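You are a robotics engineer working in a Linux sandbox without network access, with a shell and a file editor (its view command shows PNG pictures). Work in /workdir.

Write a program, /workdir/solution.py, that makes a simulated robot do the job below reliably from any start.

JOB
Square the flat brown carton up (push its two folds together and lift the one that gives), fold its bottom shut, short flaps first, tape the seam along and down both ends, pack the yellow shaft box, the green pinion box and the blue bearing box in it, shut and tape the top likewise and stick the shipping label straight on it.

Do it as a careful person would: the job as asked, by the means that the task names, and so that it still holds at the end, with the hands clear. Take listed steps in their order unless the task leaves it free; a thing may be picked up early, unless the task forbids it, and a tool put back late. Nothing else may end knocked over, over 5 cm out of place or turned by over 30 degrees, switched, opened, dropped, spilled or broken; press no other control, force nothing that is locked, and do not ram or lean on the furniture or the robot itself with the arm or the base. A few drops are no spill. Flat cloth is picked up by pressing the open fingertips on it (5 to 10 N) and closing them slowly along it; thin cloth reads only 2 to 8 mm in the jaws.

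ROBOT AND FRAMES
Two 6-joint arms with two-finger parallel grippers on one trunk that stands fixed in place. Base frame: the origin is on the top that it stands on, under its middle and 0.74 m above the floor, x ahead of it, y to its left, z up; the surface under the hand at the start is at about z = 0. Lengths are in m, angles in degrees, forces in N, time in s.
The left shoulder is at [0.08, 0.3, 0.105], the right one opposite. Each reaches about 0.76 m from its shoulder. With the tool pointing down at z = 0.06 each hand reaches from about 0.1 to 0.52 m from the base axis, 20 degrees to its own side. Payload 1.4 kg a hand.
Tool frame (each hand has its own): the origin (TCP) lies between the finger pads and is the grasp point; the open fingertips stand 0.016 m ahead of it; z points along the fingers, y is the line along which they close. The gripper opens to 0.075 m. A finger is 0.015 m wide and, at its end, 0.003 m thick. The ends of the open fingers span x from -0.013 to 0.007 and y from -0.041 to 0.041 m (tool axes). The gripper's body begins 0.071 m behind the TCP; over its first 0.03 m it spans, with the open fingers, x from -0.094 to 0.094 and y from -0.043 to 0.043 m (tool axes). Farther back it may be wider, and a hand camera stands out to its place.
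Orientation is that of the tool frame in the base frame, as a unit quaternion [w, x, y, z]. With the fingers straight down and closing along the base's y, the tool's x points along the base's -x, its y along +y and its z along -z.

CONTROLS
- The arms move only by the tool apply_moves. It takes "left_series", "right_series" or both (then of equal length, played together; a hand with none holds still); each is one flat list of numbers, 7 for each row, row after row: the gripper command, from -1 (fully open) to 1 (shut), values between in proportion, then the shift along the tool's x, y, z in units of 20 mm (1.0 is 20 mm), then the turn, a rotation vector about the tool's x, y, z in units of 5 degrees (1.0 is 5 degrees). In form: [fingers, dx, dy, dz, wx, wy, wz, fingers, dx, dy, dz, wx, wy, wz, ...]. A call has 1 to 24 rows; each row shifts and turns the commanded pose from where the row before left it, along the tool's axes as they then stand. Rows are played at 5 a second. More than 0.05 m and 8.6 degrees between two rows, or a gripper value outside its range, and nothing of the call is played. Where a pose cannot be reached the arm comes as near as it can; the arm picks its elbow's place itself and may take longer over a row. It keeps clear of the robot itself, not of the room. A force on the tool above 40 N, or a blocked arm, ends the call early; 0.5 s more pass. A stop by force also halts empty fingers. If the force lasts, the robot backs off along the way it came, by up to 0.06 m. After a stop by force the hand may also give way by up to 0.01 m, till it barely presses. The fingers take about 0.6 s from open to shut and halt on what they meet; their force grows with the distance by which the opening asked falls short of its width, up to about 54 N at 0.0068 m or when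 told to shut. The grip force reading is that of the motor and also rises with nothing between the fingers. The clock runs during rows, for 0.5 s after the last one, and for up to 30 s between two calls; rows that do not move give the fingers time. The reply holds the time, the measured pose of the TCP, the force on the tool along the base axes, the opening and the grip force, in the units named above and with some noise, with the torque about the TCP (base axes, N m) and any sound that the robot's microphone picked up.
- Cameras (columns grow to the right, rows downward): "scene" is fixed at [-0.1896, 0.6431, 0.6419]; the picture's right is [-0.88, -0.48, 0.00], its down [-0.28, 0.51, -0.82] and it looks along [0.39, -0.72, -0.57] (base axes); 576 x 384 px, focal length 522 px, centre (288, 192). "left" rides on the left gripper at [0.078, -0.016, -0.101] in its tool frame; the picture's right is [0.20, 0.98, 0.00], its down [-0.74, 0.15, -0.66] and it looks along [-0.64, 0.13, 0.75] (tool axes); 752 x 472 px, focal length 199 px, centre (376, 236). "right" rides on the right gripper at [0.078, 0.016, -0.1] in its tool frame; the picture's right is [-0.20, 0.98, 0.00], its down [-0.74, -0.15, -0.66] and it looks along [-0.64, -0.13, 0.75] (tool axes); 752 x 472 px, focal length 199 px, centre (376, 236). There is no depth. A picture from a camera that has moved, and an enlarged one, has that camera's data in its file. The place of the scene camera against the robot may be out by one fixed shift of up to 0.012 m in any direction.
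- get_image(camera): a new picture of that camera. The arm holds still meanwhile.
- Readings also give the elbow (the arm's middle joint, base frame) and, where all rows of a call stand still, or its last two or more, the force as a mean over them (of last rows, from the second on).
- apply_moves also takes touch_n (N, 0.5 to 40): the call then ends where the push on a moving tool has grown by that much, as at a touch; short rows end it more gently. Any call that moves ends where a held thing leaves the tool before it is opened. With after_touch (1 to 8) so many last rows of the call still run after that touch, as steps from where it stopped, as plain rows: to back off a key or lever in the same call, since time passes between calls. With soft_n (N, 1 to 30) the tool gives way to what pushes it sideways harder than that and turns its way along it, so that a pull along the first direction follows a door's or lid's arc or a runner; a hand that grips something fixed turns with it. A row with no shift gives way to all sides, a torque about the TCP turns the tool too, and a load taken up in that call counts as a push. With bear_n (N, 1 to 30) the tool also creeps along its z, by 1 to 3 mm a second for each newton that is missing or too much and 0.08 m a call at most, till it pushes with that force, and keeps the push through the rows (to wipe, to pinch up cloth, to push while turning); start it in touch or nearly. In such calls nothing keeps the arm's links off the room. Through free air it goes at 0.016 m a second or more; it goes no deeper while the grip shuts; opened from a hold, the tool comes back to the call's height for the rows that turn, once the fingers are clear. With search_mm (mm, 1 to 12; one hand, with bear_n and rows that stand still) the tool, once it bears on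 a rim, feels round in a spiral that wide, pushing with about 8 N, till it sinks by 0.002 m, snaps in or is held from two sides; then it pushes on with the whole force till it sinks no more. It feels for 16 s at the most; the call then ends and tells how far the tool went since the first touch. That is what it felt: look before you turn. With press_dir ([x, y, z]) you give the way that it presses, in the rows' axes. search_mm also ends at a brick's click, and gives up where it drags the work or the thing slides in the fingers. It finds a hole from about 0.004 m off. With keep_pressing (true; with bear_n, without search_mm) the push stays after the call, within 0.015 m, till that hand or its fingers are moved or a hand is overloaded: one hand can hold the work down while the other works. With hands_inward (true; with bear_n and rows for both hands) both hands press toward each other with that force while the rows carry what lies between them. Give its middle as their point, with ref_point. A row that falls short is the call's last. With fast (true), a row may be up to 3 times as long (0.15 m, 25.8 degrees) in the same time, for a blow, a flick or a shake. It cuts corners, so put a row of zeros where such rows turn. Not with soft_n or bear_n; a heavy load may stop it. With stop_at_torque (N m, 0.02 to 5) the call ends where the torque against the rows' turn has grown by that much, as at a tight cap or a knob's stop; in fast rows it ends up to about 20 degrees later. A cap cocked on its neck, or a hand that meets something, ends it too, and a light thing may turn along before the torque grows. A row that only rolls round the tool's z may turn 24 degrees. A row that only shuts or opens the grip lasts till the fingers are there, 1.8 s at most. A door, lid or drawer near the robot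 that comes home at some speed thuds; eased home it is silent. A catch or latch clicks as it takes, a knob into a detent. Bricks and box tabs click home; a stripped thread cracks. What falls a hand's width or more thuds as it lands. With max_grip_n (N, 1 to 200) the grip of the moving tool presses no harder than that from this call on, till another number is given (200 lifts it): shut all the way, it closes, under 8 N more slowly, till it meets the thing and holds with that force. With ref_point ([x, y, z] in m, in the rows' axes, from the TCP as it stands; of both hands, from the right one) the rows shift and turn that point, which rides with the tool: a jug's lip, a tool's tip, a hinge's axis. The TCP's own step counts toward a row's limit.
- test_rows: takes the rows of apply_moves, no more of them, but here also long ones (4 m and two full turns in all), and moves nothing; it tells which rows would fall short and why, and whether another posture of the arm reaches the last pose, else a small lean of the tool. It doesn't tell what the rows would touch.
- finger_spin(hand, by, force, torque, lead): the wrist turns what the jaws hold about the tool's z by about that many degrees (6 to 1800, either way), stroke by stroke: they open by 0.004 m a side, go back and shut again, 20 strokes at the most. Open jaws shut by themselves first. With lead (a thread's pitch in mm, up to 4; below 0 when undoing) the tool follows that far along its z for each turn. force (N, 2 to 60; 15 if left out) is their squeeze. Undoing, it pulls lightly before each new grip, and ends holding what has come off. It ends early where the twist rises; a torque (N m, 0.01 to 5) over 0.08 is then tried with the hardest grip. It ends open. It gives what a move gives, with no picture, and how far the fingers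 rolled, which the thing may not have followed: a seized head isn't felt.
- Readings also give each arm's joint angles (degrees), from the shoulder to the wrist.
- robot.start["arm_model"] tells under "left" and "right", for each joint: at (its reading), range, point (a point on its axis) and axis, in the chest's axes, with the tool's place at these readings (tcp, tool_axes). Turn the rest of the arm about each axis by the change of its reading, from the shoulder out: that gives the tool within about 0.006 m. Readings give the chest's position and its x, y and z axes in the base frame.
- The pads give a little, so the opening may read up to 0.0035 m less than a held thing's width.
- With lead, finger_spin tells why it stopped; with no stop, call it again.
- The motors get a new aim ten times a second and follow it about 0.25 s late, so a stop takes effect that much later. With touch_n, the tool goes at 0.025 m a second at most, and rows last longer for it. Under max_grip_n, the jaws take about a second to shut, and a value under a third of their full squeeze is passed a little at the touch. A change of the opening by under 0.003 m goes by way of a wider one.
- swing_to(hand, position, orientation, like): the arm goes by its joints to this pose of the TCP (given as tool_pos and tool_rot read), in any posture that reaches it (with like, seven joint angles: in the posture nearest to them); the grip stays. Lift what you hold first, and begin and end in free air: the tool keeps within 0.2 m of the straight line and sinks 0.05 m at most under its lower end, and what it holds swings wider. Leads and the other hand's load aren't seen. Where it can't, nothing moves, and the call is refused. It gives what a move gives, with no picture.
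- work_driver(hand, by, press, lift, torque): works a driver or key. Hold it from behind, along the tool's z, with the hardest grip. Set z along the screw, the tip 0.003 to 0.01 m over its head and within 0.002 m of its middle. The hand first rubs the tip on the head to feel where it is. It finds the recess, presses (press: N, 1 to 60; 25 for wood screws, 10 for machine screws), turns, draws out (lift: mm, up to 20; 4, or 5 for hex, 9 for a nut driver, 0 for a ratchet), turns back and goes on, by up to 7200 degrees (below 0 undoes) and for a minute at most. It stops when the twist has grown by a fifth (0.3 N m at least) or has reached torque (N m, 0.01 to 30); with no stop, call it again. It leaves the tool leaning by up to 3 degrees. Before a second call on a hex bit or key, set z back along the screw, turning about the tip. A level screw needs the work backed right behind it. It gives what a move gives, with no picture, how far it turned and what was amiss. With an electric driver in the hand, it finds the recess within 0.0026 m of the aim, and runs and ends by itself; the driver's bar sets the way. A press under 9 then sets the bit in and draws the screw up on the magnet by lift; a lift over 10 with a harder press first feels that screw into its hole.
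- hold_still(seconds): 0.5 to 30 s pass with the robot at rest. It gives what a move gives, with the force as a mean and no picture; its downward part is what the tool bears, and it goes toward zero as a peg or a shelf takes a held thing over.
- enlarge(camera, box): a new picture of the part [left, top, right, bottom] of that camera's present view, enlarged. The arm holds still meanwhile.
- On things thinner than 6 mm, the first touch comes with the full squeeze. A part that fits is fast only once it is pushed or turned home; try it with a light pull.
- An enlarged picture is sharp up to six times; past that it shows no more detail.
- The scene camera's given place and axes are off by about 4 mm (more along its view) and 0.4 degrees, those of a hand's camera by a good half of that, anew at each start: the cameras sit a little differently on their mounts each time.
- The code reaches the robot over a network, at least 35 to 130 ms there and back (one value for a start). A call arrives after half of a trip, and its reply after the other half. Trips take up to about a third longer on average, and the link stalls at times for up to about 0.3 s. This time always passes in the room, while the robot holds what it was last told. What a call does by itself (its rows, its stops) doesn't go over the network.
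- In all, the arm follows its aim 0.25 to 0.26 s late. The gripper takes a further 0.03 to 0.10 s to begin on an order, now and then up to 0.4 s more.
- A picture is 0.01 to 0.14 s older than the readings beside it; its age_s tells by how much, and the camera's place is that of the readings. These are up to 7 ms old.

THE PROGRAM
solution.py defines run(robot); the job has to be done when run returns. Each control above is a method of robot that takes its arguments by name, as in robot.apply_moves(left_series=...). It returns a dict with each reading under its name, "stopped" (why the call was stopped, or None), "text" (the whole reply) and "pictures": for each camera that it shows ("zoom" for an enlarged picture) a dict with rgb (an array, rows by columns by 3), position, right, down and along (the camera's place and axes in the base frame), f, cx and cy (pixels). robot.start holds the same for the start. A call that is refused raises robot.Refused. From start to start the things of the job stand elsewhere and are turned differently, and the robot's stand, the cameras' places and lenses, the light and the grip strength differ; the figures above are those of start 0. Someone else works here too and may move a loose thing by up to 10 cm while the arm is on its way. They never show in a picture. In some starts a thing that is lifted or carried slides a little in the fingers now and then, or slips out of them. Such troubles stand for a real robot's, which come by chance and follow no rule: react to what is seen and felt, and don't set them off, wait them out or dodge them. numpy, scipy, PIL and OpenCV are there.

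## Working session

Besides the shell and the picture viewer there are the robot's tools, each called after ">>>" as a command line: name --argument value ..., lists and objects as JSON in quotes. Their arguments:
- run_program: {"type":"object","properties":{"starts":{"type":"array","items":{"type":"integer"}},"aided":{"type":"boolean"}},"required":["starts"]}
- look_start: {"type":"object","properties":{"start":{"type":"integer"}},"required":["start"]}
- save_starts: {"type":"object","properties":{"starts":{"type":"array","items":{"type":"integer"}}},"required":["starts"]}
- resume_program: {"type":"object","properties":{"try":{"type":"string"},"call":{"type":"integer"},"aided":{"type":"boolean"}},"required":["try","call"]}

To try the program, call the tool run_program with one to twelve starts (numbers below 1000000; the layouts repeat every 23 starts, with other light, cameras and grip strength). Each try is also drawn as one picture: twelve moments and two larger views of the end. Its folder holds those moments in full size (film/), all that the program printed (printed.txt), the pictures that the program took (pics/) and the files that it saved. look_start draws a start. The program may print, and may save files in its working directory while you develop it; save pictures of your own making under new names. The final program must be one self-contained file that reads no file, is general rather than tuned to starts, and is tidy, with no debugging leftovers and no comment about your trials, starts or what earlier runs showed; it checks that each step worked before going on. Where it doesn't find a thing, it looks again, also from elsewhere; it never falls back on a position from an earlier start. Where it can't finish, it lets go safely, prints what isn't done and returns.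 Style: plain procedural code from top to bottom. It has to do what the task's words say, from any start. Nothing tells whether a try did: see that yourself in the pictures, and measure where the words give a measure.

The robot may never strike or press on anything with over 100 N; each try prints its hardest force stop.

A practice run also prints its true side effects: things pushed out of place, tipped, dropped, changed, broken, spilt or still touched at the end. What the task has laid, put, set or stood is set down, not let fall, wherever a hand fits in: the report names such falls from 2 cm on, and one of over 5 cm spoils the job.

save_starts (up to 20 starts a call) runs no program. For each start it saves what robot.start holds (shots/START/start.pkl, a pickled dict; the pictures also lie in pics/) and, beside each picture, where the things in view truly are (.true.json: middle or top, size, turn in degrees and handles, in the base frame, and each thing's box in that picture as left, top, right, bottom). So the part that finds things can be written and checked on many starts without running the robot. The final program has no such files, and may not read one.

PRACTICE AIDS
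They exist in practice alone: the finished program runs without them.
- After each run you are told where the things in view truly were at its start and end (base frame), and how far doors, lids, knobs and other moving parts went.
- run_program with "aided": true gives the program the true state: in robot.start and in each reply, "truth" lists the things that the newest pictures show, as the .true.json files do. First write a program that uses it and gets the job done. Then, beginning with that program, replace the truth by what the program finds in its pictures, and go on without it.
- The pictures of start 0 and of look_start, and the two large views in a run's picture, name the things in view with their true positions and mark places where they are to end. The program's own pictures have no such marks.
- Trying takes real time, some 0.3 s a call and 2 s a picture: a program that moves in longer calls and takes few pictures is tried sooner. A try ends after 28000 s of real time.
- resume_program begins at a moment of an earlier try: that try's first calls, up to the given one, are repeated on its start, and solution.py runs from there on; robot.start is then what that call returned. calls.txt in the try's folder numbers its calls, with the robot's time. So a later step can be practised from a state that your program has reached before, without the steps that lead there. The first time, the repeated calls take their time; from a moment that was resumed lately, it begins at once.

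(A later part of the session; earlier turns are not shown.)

```bash
cd /workdir && cat src/kin.py src/shapes.py src/motion.py
```

```text
import re

import cv2
import numpy as np
from scipy.optimize import least_squares
from scipy.sparse.csgraph import dijkstra
from scipy.spatial.transform import Rotation

X, Y, Z = np.eye(3)
SIDE = {"left": 1.0, "right": -1.0}
OTHER = {"left": "right", "right": "left"}


class Trouble(Exception):
    """A step did not work."""


# ---------------------------------------------------------------- poses

def unit(v):
    v = np.asarray(v, float)
    return v / np.maximum(np.linalg.norm(v, axis=-1, keepdims=True), 1e-12)


def rot(axis, degrees):
    """Rotation matrix, or one for each of several angles."""
    x, y, z = unit(axis)
    skew = np.array([[0, -z, y], [z, 0, -x], [-y, x, 0]])
    angle = np.radians(np.asarray(degrees, float))[..., None, None]
    return np.eye(3) + np.sin(angle) * skew + (1 - np.cos(angle)) * (skew @ skew)


def rotvec(R):
    return Rotation.from_matrix(R).as_rotvec()


def turned_by(vector):
    return cv2.Rodrigues(np.asarray(vector, float))[0]


def pose(p=(0, 0, 0), R=np.eye(3)):
    p = np.asarray(p, float)
    T = np.zeros(np.broadcast_shapes(p.shape[:-1], R.shape[:-2]) + (4, 4))
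    T[..., :3, :3], T[..., :3, 3], T[..., 3, 3] = R, p, 1
    return T


def inv(T):
    return pose(-T[:3, :3].T @ T[:3, 3], T[:3, :3].T)


def at(T, points):
    return np.asarray(points, float) @ T[:3, :3].T + T[:3, 3]


def shifted(T, d):
    return pose(T[..., :3, 3] + d, T[..., :3, :3])


def about(point, axis, degrees):
    R = rot(axis, degrees)
    return pose(point - R @ point, R)


def frame(z, y):
    """Axes with z as given and y as nearly as possible as given."""
    z = unit(z)
    x = unit(np.cross(y, z))
    return np.stack([x, np.cross(z, x), z], -1)


def blend(A, B, s):
    return pose(A[:3, 3] + s * (B[:3, 3] - A[:3, 3]), A[:3, :3] @ turned_by(s * rotvec(A[:3, :3].T @ B[:3, :3])))


def gap(A, B):
    """Distance (m) and angle (degrees) between two poses."""
    c = (np.trace(A[:3, :3].T @ B[:3, :3]) - 1) / 2
    return np.linalg.norm(A[:3, 3] - B[:3, 3]), np.degrees(np.arccos(np.clip(c, -1, 1)))


def sin(degrees):
    return np.sin(np.radians(degrees))


def cos(degrees):
    return np.cos(np.radians(degrees))


def heading(degrees):
    return np.stack([cos(degrees), sin(degrees), np.zeros_like(degrees, float)], -1)


def bearing(v):
    return np.degrees(np.arctan2(v[1], v[0]))


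def wrap(degrees, period=360.0):
    return (degrees + period / 2) % period - period / 2


def flat_pose(x, y, yaw, z=0.0):
    return pose((x, y, z), rot(Z, yaw))


def pointing(toward, tilt, roll):
    """Tool axes: fingers down, then tilted toward a heading, then rolled."""
    return rot(Z, toward) @ rot(Y, 180 - np.asarray(tilt)) @ rot(Z, -np.asarray(roll))


def grid(*values):
    return [v.ravel() for v in np.meshgrid(*values, indexing="ij")]


# ---------------------------------------------------------------- arm kinematics

UPPER_ARM, FOREARM, WRIST = 0.264, np.array([0.245, 0.06]), 0.074
TCP_FROM_WRIST = np.array([0.044, 0.0, 0.1663])
JOINT_ERROR = {hand: np.zeros(6) for hand in SIDE}      # true angles less those that the motors read
BASE_ERROR = {hand: np.zeros(3) for hand in SIDE}


def arm_base(hand):
    return np.array([0.06, 0.3 * SIDE[hand], 0.105]) + BASE_ERROR[hand]


def joint_limits(hand):
    yaw = (-173, 148) if hand == "left" else (-148, 173)
    low, high = np.array([yaw, (-88, 118), (2, 175), (-87, 87), (-87, 87), (-118, 118)], float).T
    return low + np.maximum(JOINT_ERROR[hand], 0), high + np.minimum(JOINT_ERROR[hand], 0)


def forward(hand, q):
    """Tool pose, and the shoulder, elbow and two wrist points, at joint angles q."""
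    q = np.moveaxis(np.asarray(q, float), -1, 0)
    R = rot(Z, q[0])
    shoulder = arm_base(hand) + 0.02 * R[..., 0]
    elbow = shoulder + UPPER_ARM * (R @ rot(Y, q[1]))[..., 2]
    wrist = elbow + R @ rot(Y, q[1] + q[2]) @ [-FOREARM[1], 0, FOREARM[0]]
    R = R @ rot(Y, q[1] + q[2] + q[3])
    centre = wrist + WRIST * R[..., 2]
    R = R @ rot(X, -q[4]) @ rot(Z, -q[5])
    return pose(centre + R @ TCP_FROM_WRIST, R), (shoulder, elbow, wrist, centre)


def inverse(hand, T):
    """Joint angles for a tool pose, and the degrees left to the nearest limit (below 0: out of reach)."""
    T = np.asarray(T)
    x, y, z = (T[..., :3, k] for k in range(3))
    w = T[..., :3, 3] - T[..., :3, :3] @ TCP_FROM_WRIST - arm_base(hand)
    yaw, out = np.degrees(np.arctan2(w[..., 1], w[..., 0])), np.hypot(w[..., 0], w[..., 1])
    pitch = (np.degrees(np.arctan2(np.sum(z * heading(yaw), -1), z[..., 2])) + 45) % 360 - 45
    swing = np.degrees(np.arcsin(np.clip(np.sum(z * heading(yaw + 90), -1), -1, 1)))
    unrolled = cos(pitch)[..., None] * heading(yaw) - sin(pitch)[..., None] * Z
    roll = np.degrees(np.arctan2(np.sum(unrolled * y, -1), np.sum(unrolled * x, -1)))
    r, h = out - 0.02 - WRIST * sin(pitch), w[..., 2] - WRIST * cos(pitch)
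    fore = np.hypot(*FOREARM)
    stretch = (r ** 2 + h ** 2 - UPPER_ARM ** 2 - fore ** 2) / (2 * UPPER_ARM * fore)
    bend = np.degrees(np.arccos(np.clip(stretch, -1, 1)))
    lift = np.degrees(np.arctan2(r, h) - np.arctan2(fore * sin(bend), UPPER_ARM + fore * cos(bend)))
    elbow = bend + np.degrees(np.arctan2(FOREARM[1], FOREARM[0]))
    q = np.stack([yaw, lift, elbow, pitch - lift - elbow, swing, roll], -1)
    low, high = joint_limits(hand)
    return q, np.minimum.reduce([np.min(q - low, -1), np.min(high - q, -1), (0.99 - stretch) * 100, (out - 0.05) * 300])


def sag(q):
    """The degrees by which the elbow and the wrist give under the arm's own weight, unseen by the motors."""
    pitch = np.sum(q[1:4])
    return 0.4 * np.array([0, 0, sin(q[1] + q[2] - 14), sin(pitch) * (0.5 + 0.7 * cos(q[4])), cos(pitch) * sin(q[4]), 0])


def as_true(hand, T):
    """Where the tool truly is when the motors read T."""
    q = inverse(hand, shifted(T, BASE_ERROR[hand]))[0] + JOINT_ERROR[hand]
    return forward(hand, q + sag(q + sag(q)))[0]


def as_read(hand, T):
    q = inverse(hand, T)[0]
    return shifted(forward(hand, q - sag(q) - JOINT_ERROR[hand])[0], -BASE_ERROR[hand])


# ---------------------------------------------------------------- shapes: balls for the robot, blocks for the rest

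TIP = np.array([-0.003, 0.0, 0.016])
MAST = np.array([(-0.26 * z, 0, z, 0.055 if z < 0.1 else 0.03) for z in np.arange(0.02, 0.7, 0.04)])


def string_of(a, b, radius, count):
    points = np.linspace(a, b, count, axis=-2)
    return np.concatenate([points, np.full_like(points[..., :1], radius)], -1)


def finger_balls(width):
    """Balls (x, y, z, radius) that fill the fingers, in the tool's frame."""
    balls = []
    for z, back in ((0.013, -0.010), (0.003, -0.016), (-0.009, -0.024), (-0.022, -0.032), (-0.037, -0.045), (-0.056, -0.084)):
        radius = 0.0015 + 0.15 * (0.016 - z)
        front = 0.005 - radius
        for y in (width / 2 + radius, -width / 2 - radius):
            balls.append(string_of((front, y, z), (back, y, z), radius, 2 + int((front - back) / 0.022)))
    return np.vstack(balls)


def palm_balls(hand):
    """Balls that fill the gripper's body and its camera, in the tool's frame."""
    camera = np.array([0.086, -0.017 * SIDE[hand], -0.11])
    parts = [string_of((-0.044, 0, -0.11), (-0.044, 0, -0.175), 0.032, 3),
             string_of((0, 0, -0.122), camera, 0.008, 6)[:-1], [(*camera, 0.014)]]
    return np.vstack(parts + [string_of((x, -0.032, -0.08), (x, 0.032, -0.08), 0.016, 3) for x in (-0.076, -0.044, -0.012)])


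def arm_balls(hand, q, gripper):
    """The given balls of the gripper followed by the arm's, in the base frame."""
    T, (shoulder, elbow, wrist, centre) = forward(hand, q)
    across = heading(np.asarray(q, float)[..., 0] + 90)
    outward = np.cross(centre - wrist, across) / WRIST
    up = np.cross(unit(wrist - elbow), across)
    points = gripper[:, :3] @ np.swapaxes(T[..., :3, :3], -1, -2) + T[..., None, :3, 3]
    return np.concatenate([np.concatenate([points, np.broadcast_to(gripper[:, 3:], points[..., :1].shape)], -1),
                           string_of(centre + 0.035 * outward, centre + 0.066 * outward, 0.034, 2),
                           string_of(wrist, (wrist + centre) / 2 + 0.015 * outward, 0.043, 2),
                           string_of(elbow + 0.045 * up + 0.22 * (wrist - elbow), wrist, 0.036, 6),
                           string_of(elbow, elbow, 0.05, 1), string_of(elbow, shoulder, 0.038, 7)], -2)


def foot_balls(hand):
    return string_of(arm_base(hand), arm_base(hand) - 0.07 * Z, 0.045, 2)


def block(T, size):
    return T, np.asarray(size, float) / 2


def foot_plate(hand):
    return block(pose(arm_base(hand) * (1, 1, 0)), (0.072, 0.2, 0.12))


def off_blocks(balls, blocks):
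    """The least distance between a set of balls (or each of many sets) and some blocks."""
    least = np.full(balls.shape[:-2], 1.0)
    for T, half in blocks:
        beyond = np.abs((balls[..., :3] - T[:3, 3]) @ T[:3, :3]) - half
        x, y, z = beyond[..., 0], beyond[..., 1], beyond[..., 2]
        outside = np.sqrt(np.maximum(x, 0) ** 2 + np.maximum(y, 0) ** 2 + np.maximum(z, 0) ** 2)
        least = np.minimum(least, np.min(outside + np.minimum(np.maximum(np.maximum(x, y), z), 0) - balls[..., 3], -1))
    return least


def off_balls(balls, others):
    squares = (np.sum(balls[..., :3] ** 2, -1)[..., :, None] + np.sum(others[..., :3] ** 2, -1)[..., None, :]
               - 2 * balls[..., :3] @ np.swapaxes(others[..., :3], -1, -2))
    return np.min(np.sqrt(np.maximum(squares, 0)) - balls[..., :, None, 3] - others[..., None, :, 3], (-1, -2))


def off_table(balls):
    return np.min(balls[..., 2] - balls[..., 3], -1)


# ---------------------------------------------------------------- the carton
# Its frame lies in its middle: x along the long walls, z from the bottom to the top. Walls and flaps are
# numbered round z, beginning with the short wall at +x. A flap is open at 0 degrees and shut at 90.

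LENGTH, WIDTH, HEIGHT, CARD, FLAP = 0.24, 0.17, 0.102, 0.004, 0.086


def carton_walls(corner):
    """For each wall its frame (x outward, z toward the top), length and height, at a corner angle (90 is square)."""
    slant = heading(-corner) * WIDTH / 2
    walls = []
    for k, (middle, outward) in enumerate(((X * LENGTH / 2, 90 - corner), (-slant, 90), (-X * LENGTH / 2, 270 - corner), (slant, 270))):
        T = pose(middle + heading(outward) * CARD / 2, rot(Z, outward))
        walls.append((T, LENGTH, HEIGHT) if k % 2 else (T, WIDTH, HEIGHT - 2 * CARD))
    return walls


def carton_blocks(K, corner=90.0, bottom=(0, 0, 0, 0), top=(0, 0, 0, 0)):
    """The four walls, the four bottom flaps and the four top flaps."""
    walls = carton_walls(corner)
    blocks = [block(K @ T, (CARD, length, height)) for T, length, height in walls]
    for end, angles in ((-1, bottom), (1, top)):
        for (T, length, height), angle in zip(walls, angles):
            hinge = K @ T @ pose(end * height / 2 * Z, rot(Y, -end * angle))
            blocks.append(block(hinge @ pose(end * FLAP / 2 * Z), (CARD, length - 0.006, FLAP)))
    return blocks


# ---------------------------------------------------------------- the tape gun
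# Its frame lies in the roller's middle: x along the handle toward the roller, z up as it lies on the table.

ROLLER, ROLL, HUB, GUN_LEVEL = 0.012, 0.053, 0.036, 0.029
ROLL_MIDDLE, HANDLE_ROOT, HANDLE_END = np.array([[-0.1025, 0.0595, 0], [-0.1615, 0.0335, 0], [-0.295, 0.0335, 0]])
GUN_HOLD = pose((-0.1795, 0.0335, -0.007), frame(-Z, -Y))
GUN_BALLS = np.vstack([string_of(-0.017 * Z, 0.017 * Z, ROLLER, 3), string_of(HANDLE_ROOT, HANDLE_END + 0.015 * X, 0.018, 5),
                       string_of((-0.03, 0.018, 0), (-0.05, 0.035, 0), 0.024, 2),
                       [(*(ROLL_MIDDLE + 0.028 * heading(a)), 0.03) for a in range(0, 360, 60)]])


def carried(T, balls):
    return np.column_stack([at(T, balls[:, :3]), balls[:, 3]])


# ---------------------------------------------------------------- moving

STATE = {}
AIM, TOLD, GRIP = {}, {}, {}        # for each hand: the pose wanted, the pose told to the motors, the opening
LOAD, WEIGHT = {}, {}               # for each hand: balls that fill what it holds, and its weight
HOME, EYE = {}, {}                  # for each hand: its pose as read at the start, and its camera's pose on it
WORLD = {}                          # for each thing: the blocks to keep clear of
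STIFFNESS = np.array([80.0, 80.0, 80.0, 10.0, 10.0, 10.0])     # of the joints, N m per radian


class Slipped(Trouble):
    """A held thing left the fingers."""


class NoRoom(Trouble):
    """No posture of the arm will do."""


def note(reply):
    STATE["reply"], STATE["still"] = reply, False
    return reply


def pause(seconds):
    note(STATE["robot"].hold_still(seconds=seconds))
    STATE["still"] = True


def reading(hand, reply):
    w, x, y, z = reply[hand + "_tool_rot"]
    return pose(reply[hand + "_tool_pos"], Rotation.from_quat([x, y, z, w]).as_matrix())


def tool(hand):
    return as_true(hand, reading(hand, STATE["reply"]))


def opening(hand):
    return STATE["reply"][hand + "_width"]


def force(hand):
    reply = STATE["reply"]
    return np.array(reply.get(hand + "_mean force", reply[hand + "_ft_force"]))


def lag(hand, point=TIP):
    """How far a point of the tool is from where it was told to be."""
    return at(tool(hand), point) - at(AIM[hand], point)


def carrying(hand, balls=np.zeros((0, 4)), weight=0.0):
    LOAD[hand], WEIGHT[hand] = balls, weight


def connect(robot):
    STATE["robot"] = robot
    note(robot.start)
    for hand in SIDE:
        carrying(hand)
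        set_aim(hand, tool(hand))
        GRIP[hand], HOME[hand] = 0.075, reading(hand, robot.start)
        if hand not in robot.start["pictures"]: continue  # DBG
        EYE[hand] = inv(HOME[hand]) @ given_pose(robot.start["pictures"][hand])


def placing(point, R, local=TIP):
    """The tool pose with axes R that brings a point of the tool to a place."""
    return pose(point - R @ np.asarray(local, float), R)


def reachable(hand, T):
    """The pose itself, or the one that the joints' limits allow in its stead."""
    q, margin = inverse(hand, T)
    if margin >= 0.5:
        return T
    print("clipped", hand, T[:3, 3].round(3), q.round(0), round(margin, 1))  # DBG
    if margin < -15:
        raise Trouble(f"the {hand} arm does not reach")
    low, high = joint_limits(hand)
    low[2] = 24
    return forward(hand, np.clip(q, low + 0.6, high - 0.6))[0]


def pressing(hand, T, *loads):
    """The command that makes the soft arm stand at T while it exerts forces, each given with its point."""
    q = inverse(hand, T)[0]
    _, (shoulder, elbow, wrist, centre) = forward(hand, q)
    across = heading(q[0] + 90)
    axes = np.array([Z, across, across, across, unit(np.cross(centre - wrist, across)), -T[:3, 2]])
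    points = np.array([arm_base(hand), shoulder, elbow, wrist, centre, centre])
    torque = sum(np.cross(axes, point - points) @ push for point, push in loads)
    low, high = joint_limits(hand)
< truncated 42 characters >grees(torque / STIFFNESS), low + 1, high - 1))[0]


def with_load(hand, T, sign=1):
    """The command that makes up for the weight of what the hand holds (or, with -1, the outcome of a command)."""
    return pressing(hand, T, (at(T, LOAD[hand][:, :3].mean(0)), sign * WEIGHT[hand] * Z)) if WEIGHT[hand] else T


def command(hand, T):
    return as_read(hand, with_load(hand, T))


def set_aim(hand, T):
    AIM[hand], TOLD[hand] = T, command(hand, T)


def aim_after_stop(hand, path, why):
    """Where the hand is now told to be, after a call was ended early."""
    number, here = re.search(r"row (\d+)", why), tool(hand)
    k = min(int(number.group(1)) if number else len(path), len(path) - 1)
    along = [blend(path[i - 1], path[i], s) for i in range(max(1, k - 2), k + 1) for s in np.linspace(0, 1, 21)]
    nearest = min(along, key=lambda T: np.hypot(*(np.array(gap(T, here)) * (1, 0.001))))
    if "row's line" in why:
        return nearest
    # Told to stay where it was, a loaded hand has sunk since then, unless it rests on something.
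    sunk = [blend(here, with_load(hand, here), s) for s in np.linspace(0, 1, 11)]
    return with_load(hand, min(sunk, key=lambda T: min(gap(T, U)[0] for U in along[::4])), -1)


def row(hand, before, after):
    step = inv(before) @ after
    return [float(v) for v in (1 - GRIP[hand] / 0.0375, *(step[:3, 3] / 0.02), *(np.degrees(rotvec(step[:3, :3])) / 5))]


def play(tracks, **options):
    """Play equally long lists of poses, one pose a row. Returns why it stopped early, or None."""
    count = len(next(iter(tracks.values())))
    size = int(np.ceil(count / np.ceil(count / 24)))
    for first in range(0, count, size):
        series, paths = {}, {}
        for hand, poses in tracks.items():
            paths[hand] = [AIM[hand]] + [reachable(hand, T) for T in poses[first:first + size]]
            rows = []
            for T in paths[hand][1:]:
                T = command(hand, T)
                stride = np.max(np.array(gap(TOLD[hand], T)) / (0.049, 8.5)) / (3 if options.get("fast") else 1)
                T = blend(TOLD[hand], T, 1 / stride) if stride > 1 else T
                rows += row(hand, TOLD[hand], T)
                TOLD[hand] = T
            series[hand + "_series"], AIM[hand] = rows, paths[hand][-1]
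        reply = note(STATE["robot"].apply_moves(**series, **options))
        why = reply["stopped"]
        for hand in SIDE:
            if hand in paths and "out of reach" in reply["text"]:
                set_aim(hand, tool(hand))
            elif why and (hand in paths or "now the measured one" in why):
                set_aim(hand, aim_after_stop(hand, paths.get(hand, [AIM[hand]] * 2), why))
        why = why or ("out of reach" if "out of reach" in reply["text"] else None)
        if why:
            if "as was asked" not in why: print("   stop:", why)  # DBG
            if "left the tool" in why:
                raise Slipped("it slipped out of the fingers")
            return why
    return None


def move(goals, speed=0.15, turn=35.0, **options):
    """Take one or both hands along straight lines through their poses, in step with each other."""
    goals = {hand: np.reshape(poses, (-1, 4, 4)) for hand, poses in goals.items()}
    tracks = {hand: [AIM[hand]] for hand in goals}
    for k in range(len(next(iter(goals.values())))):
        gaps = np.array([gap(tracks[hand][-1], goals[hand][k]) for hand in goals])
        rows = max(1, int(np.ceil(5 * np.max(gaps / (speed, turn)) - 0.01)))
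        for hand in goals:
            begin = tracks[hand][-1]
            tracks[hand] += [blend(begin, goals[hand][k], (i + 1) / rows) for i in range(rows)]
    return play({hand: poses[1:] for hand, poses in tracks.items()}, **options)


def go(hand, goals, speed=0.15, turn=35.0, **options):
    return move({hand: goals}, speed, turn, **options)


def nudge(hand, shift, speed=0.15, **options):
    return go(hand, shifted(AIM[hand], shift), speed, **options)


def feel(hand, T, way, before=0.012, beyond=0.018):
    """Bring the hand along a way on to what it should just touch at T; returns the shift at which it did."""
    go(hand, shifted(T, -before * way))
    depths = [-1.0]
    for _ in range(6):
        stopped = go(hand, shifted(T, beyond * way), 0.025, touch_n=5)
        depths.append((at(tool(hand), TIP) - at(T, TIP)) @ way)
        if not stopped or depths[-1] - depths[-2] < 0.002:
            break
    print("   touch", np.round(depths[1:], 4), bool(stopped))  # DBG
    return depths[-1] * way


def jaws(hand, width, **options):
    GRIP[hand] = width
    play({hand: [AIM[hand]]}, **options)
    return opening(hand)


# ---------------------------------------------------------------- finding a way through free air

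JOINT_WEIGHT = np.array([1.0, 1.0, 1.0, 0.8, 0.8, 0.6])


def gripper_balls(hand):
    return np.vstack([finger_balls(max(GRIP[hand], opening(hand))), palm_balls(hand), LOAD[hand]])


def body_now(hand):
    return arm_balls(hand, inverse(hand, tool(hand))[0], gripper_balls(hand))


def things(*but):
    return [b for name, blocks in WORLD.items() if name not in but for b in blocks]


def off_itself(hand, balls):
    """The gripper's distance from its own upper arm and foot, and the whole arm's from the mast."""
    return np.minimum.reduce([off_balls(balls[..., :-18, :], balls[..., -7:, :]), off_balls(balls[..., :-14, :], foot_balls(hand)),
                              off_blocks(balls[..., :-14, :], [foot_plate(hand)]) + 0.008, off_balls(balls, MAST)]) - 0.01


def joint_line(a, b, step):
    return np.linspace(a, b, 2 + int(np.linalg.norm((b - a) * JOINT_WEIGHT) / step))


def plan(hand, target, wanted=0.025):
    """Joint angles that lead to a target and keep clear of everything, as far as the two ends themselves do."""
    gripper, blocks, other = gripper_balls(hand), things(), body_now(OTHER[hand])
    ends = np.array([inverse(hand, AIM[hand])[0], target])

    def room(q):
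        balls = arm_balls(hand, q, gripper)
        return np.stack([off_blocks(balls[:, :-3], blocks), off_table(balls), off_balls(balls, other), off_itself(hand, balls)], -1)

    def free(q):
        away = np.linalg.norm((q[:, None] - ends) * JOINT_WEIGHT, axis=-1)
        needed = np.minimum(wanted, np.min(at_ends - 0.004 + 0.0007 * away[..., None], 1))
        back, margin = inverse(hand, forward(hand, q)[0])
        return np.all(room(q) >= needed, -1) & (np.abs(back - q).max(-1) < 1) & (margin > np.minimum(1, away.min(1) - 3))

    at_ends = room(ends)
    random, (low, high) = np.random.default_rng(0), joint_limits(hand)
    for count, spread in ((0, 0), (100, 15), (200, 30), (400, 55)):
        samples = ends[0] + random.random((count, 1)) * (ends[1] - ends[0]) + random.normal(0, spread, (count, 6))
        lifted = [inverse(hand, shifted(T, d))[0] for T in forward(hand, ends)[0] for d in (0.05 * Z, 0.12 * Z, -0.05 * T[:3, 2])]
        samples = np.clip(np.vstack([samples, lifted]), low + 3, high - 3)
        nodes = np.vstack([ends, samples[free(samples)]])
        cost = np.linalg.norm((nodes[:, None] - nodes) * JOINT_WEIGHT, axis=-1) + 8
        tried = set()
        for _ in range(30 + 2 * count):
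            before = dijkstra(cost, indices=1, return_predecessors=True)[1]
            if before[0] < 0:
                break
            path = [0]
            while path[-1] != 1:
                path.append(before[path[-1]])
            for a, b in zip(path, path[1:]):
                if (a, b) not in tried and not free(joint_line(nodes[a], nodes[b], 3.0)).all():
                    cost[a, b] = cost[b, a] = 0
                    break
                tried.add((a, b))
            else:
                return nodes[path]
    if wanted > 0.01:
        return plan(hand, target, 0.008)
    raise Trouble(f"the {hand} arm finds no free way")


def allowed(hand, poses):
    """Whether the robot would take the hand through some poses; it keeps a wide berth round the arm's foot."""
    there = forward(hand, np.linspace(*inverse(hand, [AIM[hand], poses[0]])[0], 10))[0]
    told = [TOLD[hand]] + [as_read(hand, T) for T in (*there[1:], *poses[1:])]
    rows = [v for A, B in zip(told, told[1:]) for v in row(hand, A, B)]
    return not re.search(r"row (9|\d\d)", STATE["robot"].test_rows(**{hand + "_series": rows})["text"])


def settle(hand):
    """In free air a light hand is where it was told to be; if it seems not to be, the reckoning has strayed."""
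    distance, angle = gap(tool(hand), AIM[hand])
    if distance < 0.011 and angle < 2.4:
        return False
    print(f"   settle {hand} {distance:.3f} {angle:.1f}")  # DBG
    set_aim(hand, tool(hand))
    return True


def travel(hand, goal):
    """Move a hand through free air to a pose or to joint angles; gently if it holds something."""
    target = inverse(hand, reachable(hand, goal))[0] if np.shape(goal) == (4, 4) else np.asarray(goal, float)
    loaded = len(LOAD[hand]) > 0
    stride = (0.026, 5.5) if WEIGHT[hand] else (0.04, 7.6) if loaded else (0.06, 13.0)
    settle(hand)
    for _ in range(3):
        corners = plan(hand, target)
        poses = []
        for a, b in zip(corners, corners[1:]):
            fine = forward(hand, np.linspace(a, b, 11))[0]
            steps = np.array([gap(A, B) for A, B in zip(fine, fine[1:])]) / stride
            rows = int(np.ceil(max(10 * steps.max(), np.abs(b - a).max() / 14, 0.1)))
            poses += list(forward(hand, np.linspace(a, b, rows + 1)[1:])[0])
        if not play({hand: poses}, fast=not loaded):
            if settle(hand):
                go(hand, poses[-1])
            return
    raise Trouble(f"the {hand} arm met something on its way")


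def raised(hand, T, height):
    """A pose so much higher, with the fingers leaning outward as far as the reach asks for."""
    across = heading(bearing(T[:3, 3] - arm_base(hand)) - 90)
    lean, yaw = grid(np.arange(0, 61, 2), np.arange(-40, 41, 5))
    options = pose(T[:3, 3] + height * Z, rot(across, lean) @ rot(Z, yaw) @ T[:3, :3])
    return options[np.argmax(np.minimum(inverse(hand, options)[1], 7) - (lean + 3 * np.abs(yaw)) / 100)]


def mirrored(hand, q):
    """A posture of the left arm, or its like for the right one."""
    return np.multiply(q, (SIDE[hand], 1, 1, 1, SIDE[hand], SIDE[hand]))


def rest_pose(hand):
    """High beside the work place, with the camera looking at it."""
    return mirrored(hand, (20, -25, 75, 80, -50, -100))


def draw_back():
    """Take the empty hands off whatever they may press on."""
    for hand in SIDE:
        if not len(LOAD[hand]) and off_blocks(body_now(hand)[:-14], things() + [block(pose(), (3, 3, 0))]) < 0.02:
            set_aim(hand, tool(hand))
            go(hand, raised(hand, AIM[hand] @ pose(-0.025 * Z), 0.02), 0.08)


# ---------------------------------------------------------------- choosing how to hold the hand

def touching(point, R, push, width):
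    """The tool poses with axes R at which the fingers, coming along push, just touch at a point."""
    balls = finger_balls(width)[:8]
    way = np.einsum("...ji,...j->...i", R, np.broadcast_to(push, R.shape[:-1]))
    ahead = np.max(way @ balls[:, :3].T + balls[:, 3], -1) - way @ TIP
    return placing(point - ahead[..., None] * push, R)


def awkwardness(hand, options, width, blocks, others=None):
    """For each option (a row of poses, each with its blocks) how near it comes to joint limits and to things."""
    gripper = np.vstack([finger_balls(width), palm_balls(hand)])
    may_touch = np.maximum(0, 0.028 - 0.25 * (TIP[2] - gripper[:, 2]))
    q, margin = inverse(hand, options)
    margin = np.minimum.reduce([margin, 82 - np.abs(q[..., 4]), 170 - q[..., 2]])
    margin = np.where(np.abs(np.diff(q, axis=1)).max((1, 2), initial=0) > 75, -90, margin.min(1))
    cost = 100 - margin
    best = np.argsort(-margin)[:600]
    best = best[margin[best] > 0]
    room = np.ones(len(best))
    for k in range(options.shape[1] if len(best) else 0):
        balls = arm_balls(hand, q[best, k], gripper)
        itself = off_itself(hand, balls)
        balls[:, :len(gripper), 3] -= may_touch
        room = np.minimum.reduce([room, off_blocks(balls[:, :-3], blocks[k]), off_table(balls), np.where(itself < 0.002, -1, itself)])
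        if others is not None:
            room = np.minimum(room, off_balls(balls, others[k]))
    cost[best] = np.exp(-margin[best] / 9) + np.exp(-np.maximum(room, -0.03) / 0.009)
    STATE["why"] = margin, dict(zip(best, room))  # DBG
    return cost


def best_option(hand, options, width, blocks, others=None, extra=0.0):
    cost = awkwardness(hand, options, width, blocks, others) + extra
    k = np.argmin(cost)
    print(f"   option {hand} {k} cost {cost[k]:.2f} margin {STATE['why'][0][k]:.0f} room {STATE['why'][1].get(k, 0):.3f}")  # DBG
    if cost[k] > 6:
        raise NoRoom(f"the {hand} hand has no room")
    return options[k]


def best_track(hand, options, width, blocks, extra=0.0, others=None):
    """For each waypoint which of its optional poses to take, so that the joints move little in between."""
    cost = extra + np.array([awkwardness(hand, poses[:, None], width, [b], others) for poses, b in zip(options, blocks)])
    q = inverse(hand, options)[0]
    total, before = cost[0], []
    for k in range(1, len(options)):
        steps = total[:, None] + np.sum(((q[k - 1, :, None, 3:] - q[k, None, :, 3:]) / 70) ** 2, -1)
        before.append(np.argmin(steps, 0))
        total = np.min(steps, 0) + cost[k]
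    picks = [np.argmin(total)]
    for links in reversed(before):
        picks.insert(0, links[picks[0]])
    print(f"   track {hand}", np.array(picks), cost[range(len(picks)), picks].round(1))  # DBG
    if cost[range(len(picks)), picks].max() > 6:
        raise NoRoom(f"the {hand} hand has no room")
    return picks


def best_pair(options, width, blocks, extra=None):
    """One option for each hand, so that the two also keep clear of each other."""
    costs, picks, bodies = {}, {}, {}
    for hand in SIDE:
        cost = awkwardness(hand, options[hand], width, blocks) + (extra[hand] if extra else 0)
        order = np.argsort(cost)[:400]
        picks[hand] = np.concatenate([order[:12], order[12:60:4], order[60::16]])
        costs[hand] = cost[picks[hand]]
        gripper = np.vstack([finger_balls(width)[::2], palm_balls(hand)])
        bodies[hand] = arm_balls(hand, inverse(hand, options[hand][picks[hand]])[0], gripper)[..., :-10, :]
    room = np.array([off_balls(body, bodies["right"]).min(-1) for body in bodies["left"]])
    total = costs["left"][:, None] + costs["right"] + np.exp(-np.maximum(room - 0.008, -0.03) / 0.009)
    i, j = np.unravel_index(np.argmin(total), total.shape)
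    print(f"   pair {picks['left'][i]} {picks['right'][j]} cost {costs['left'][i]:.2f} {costs['right'][j]:.2f} room {room[i, j]:.3f}")  # DBG
    if total[i, j] > 8:
        raise NoRoom("the hands have no room")
    return {"left": options["left"][picks["left"][i]], "right": options["right"][picks["right"][j]]}
```

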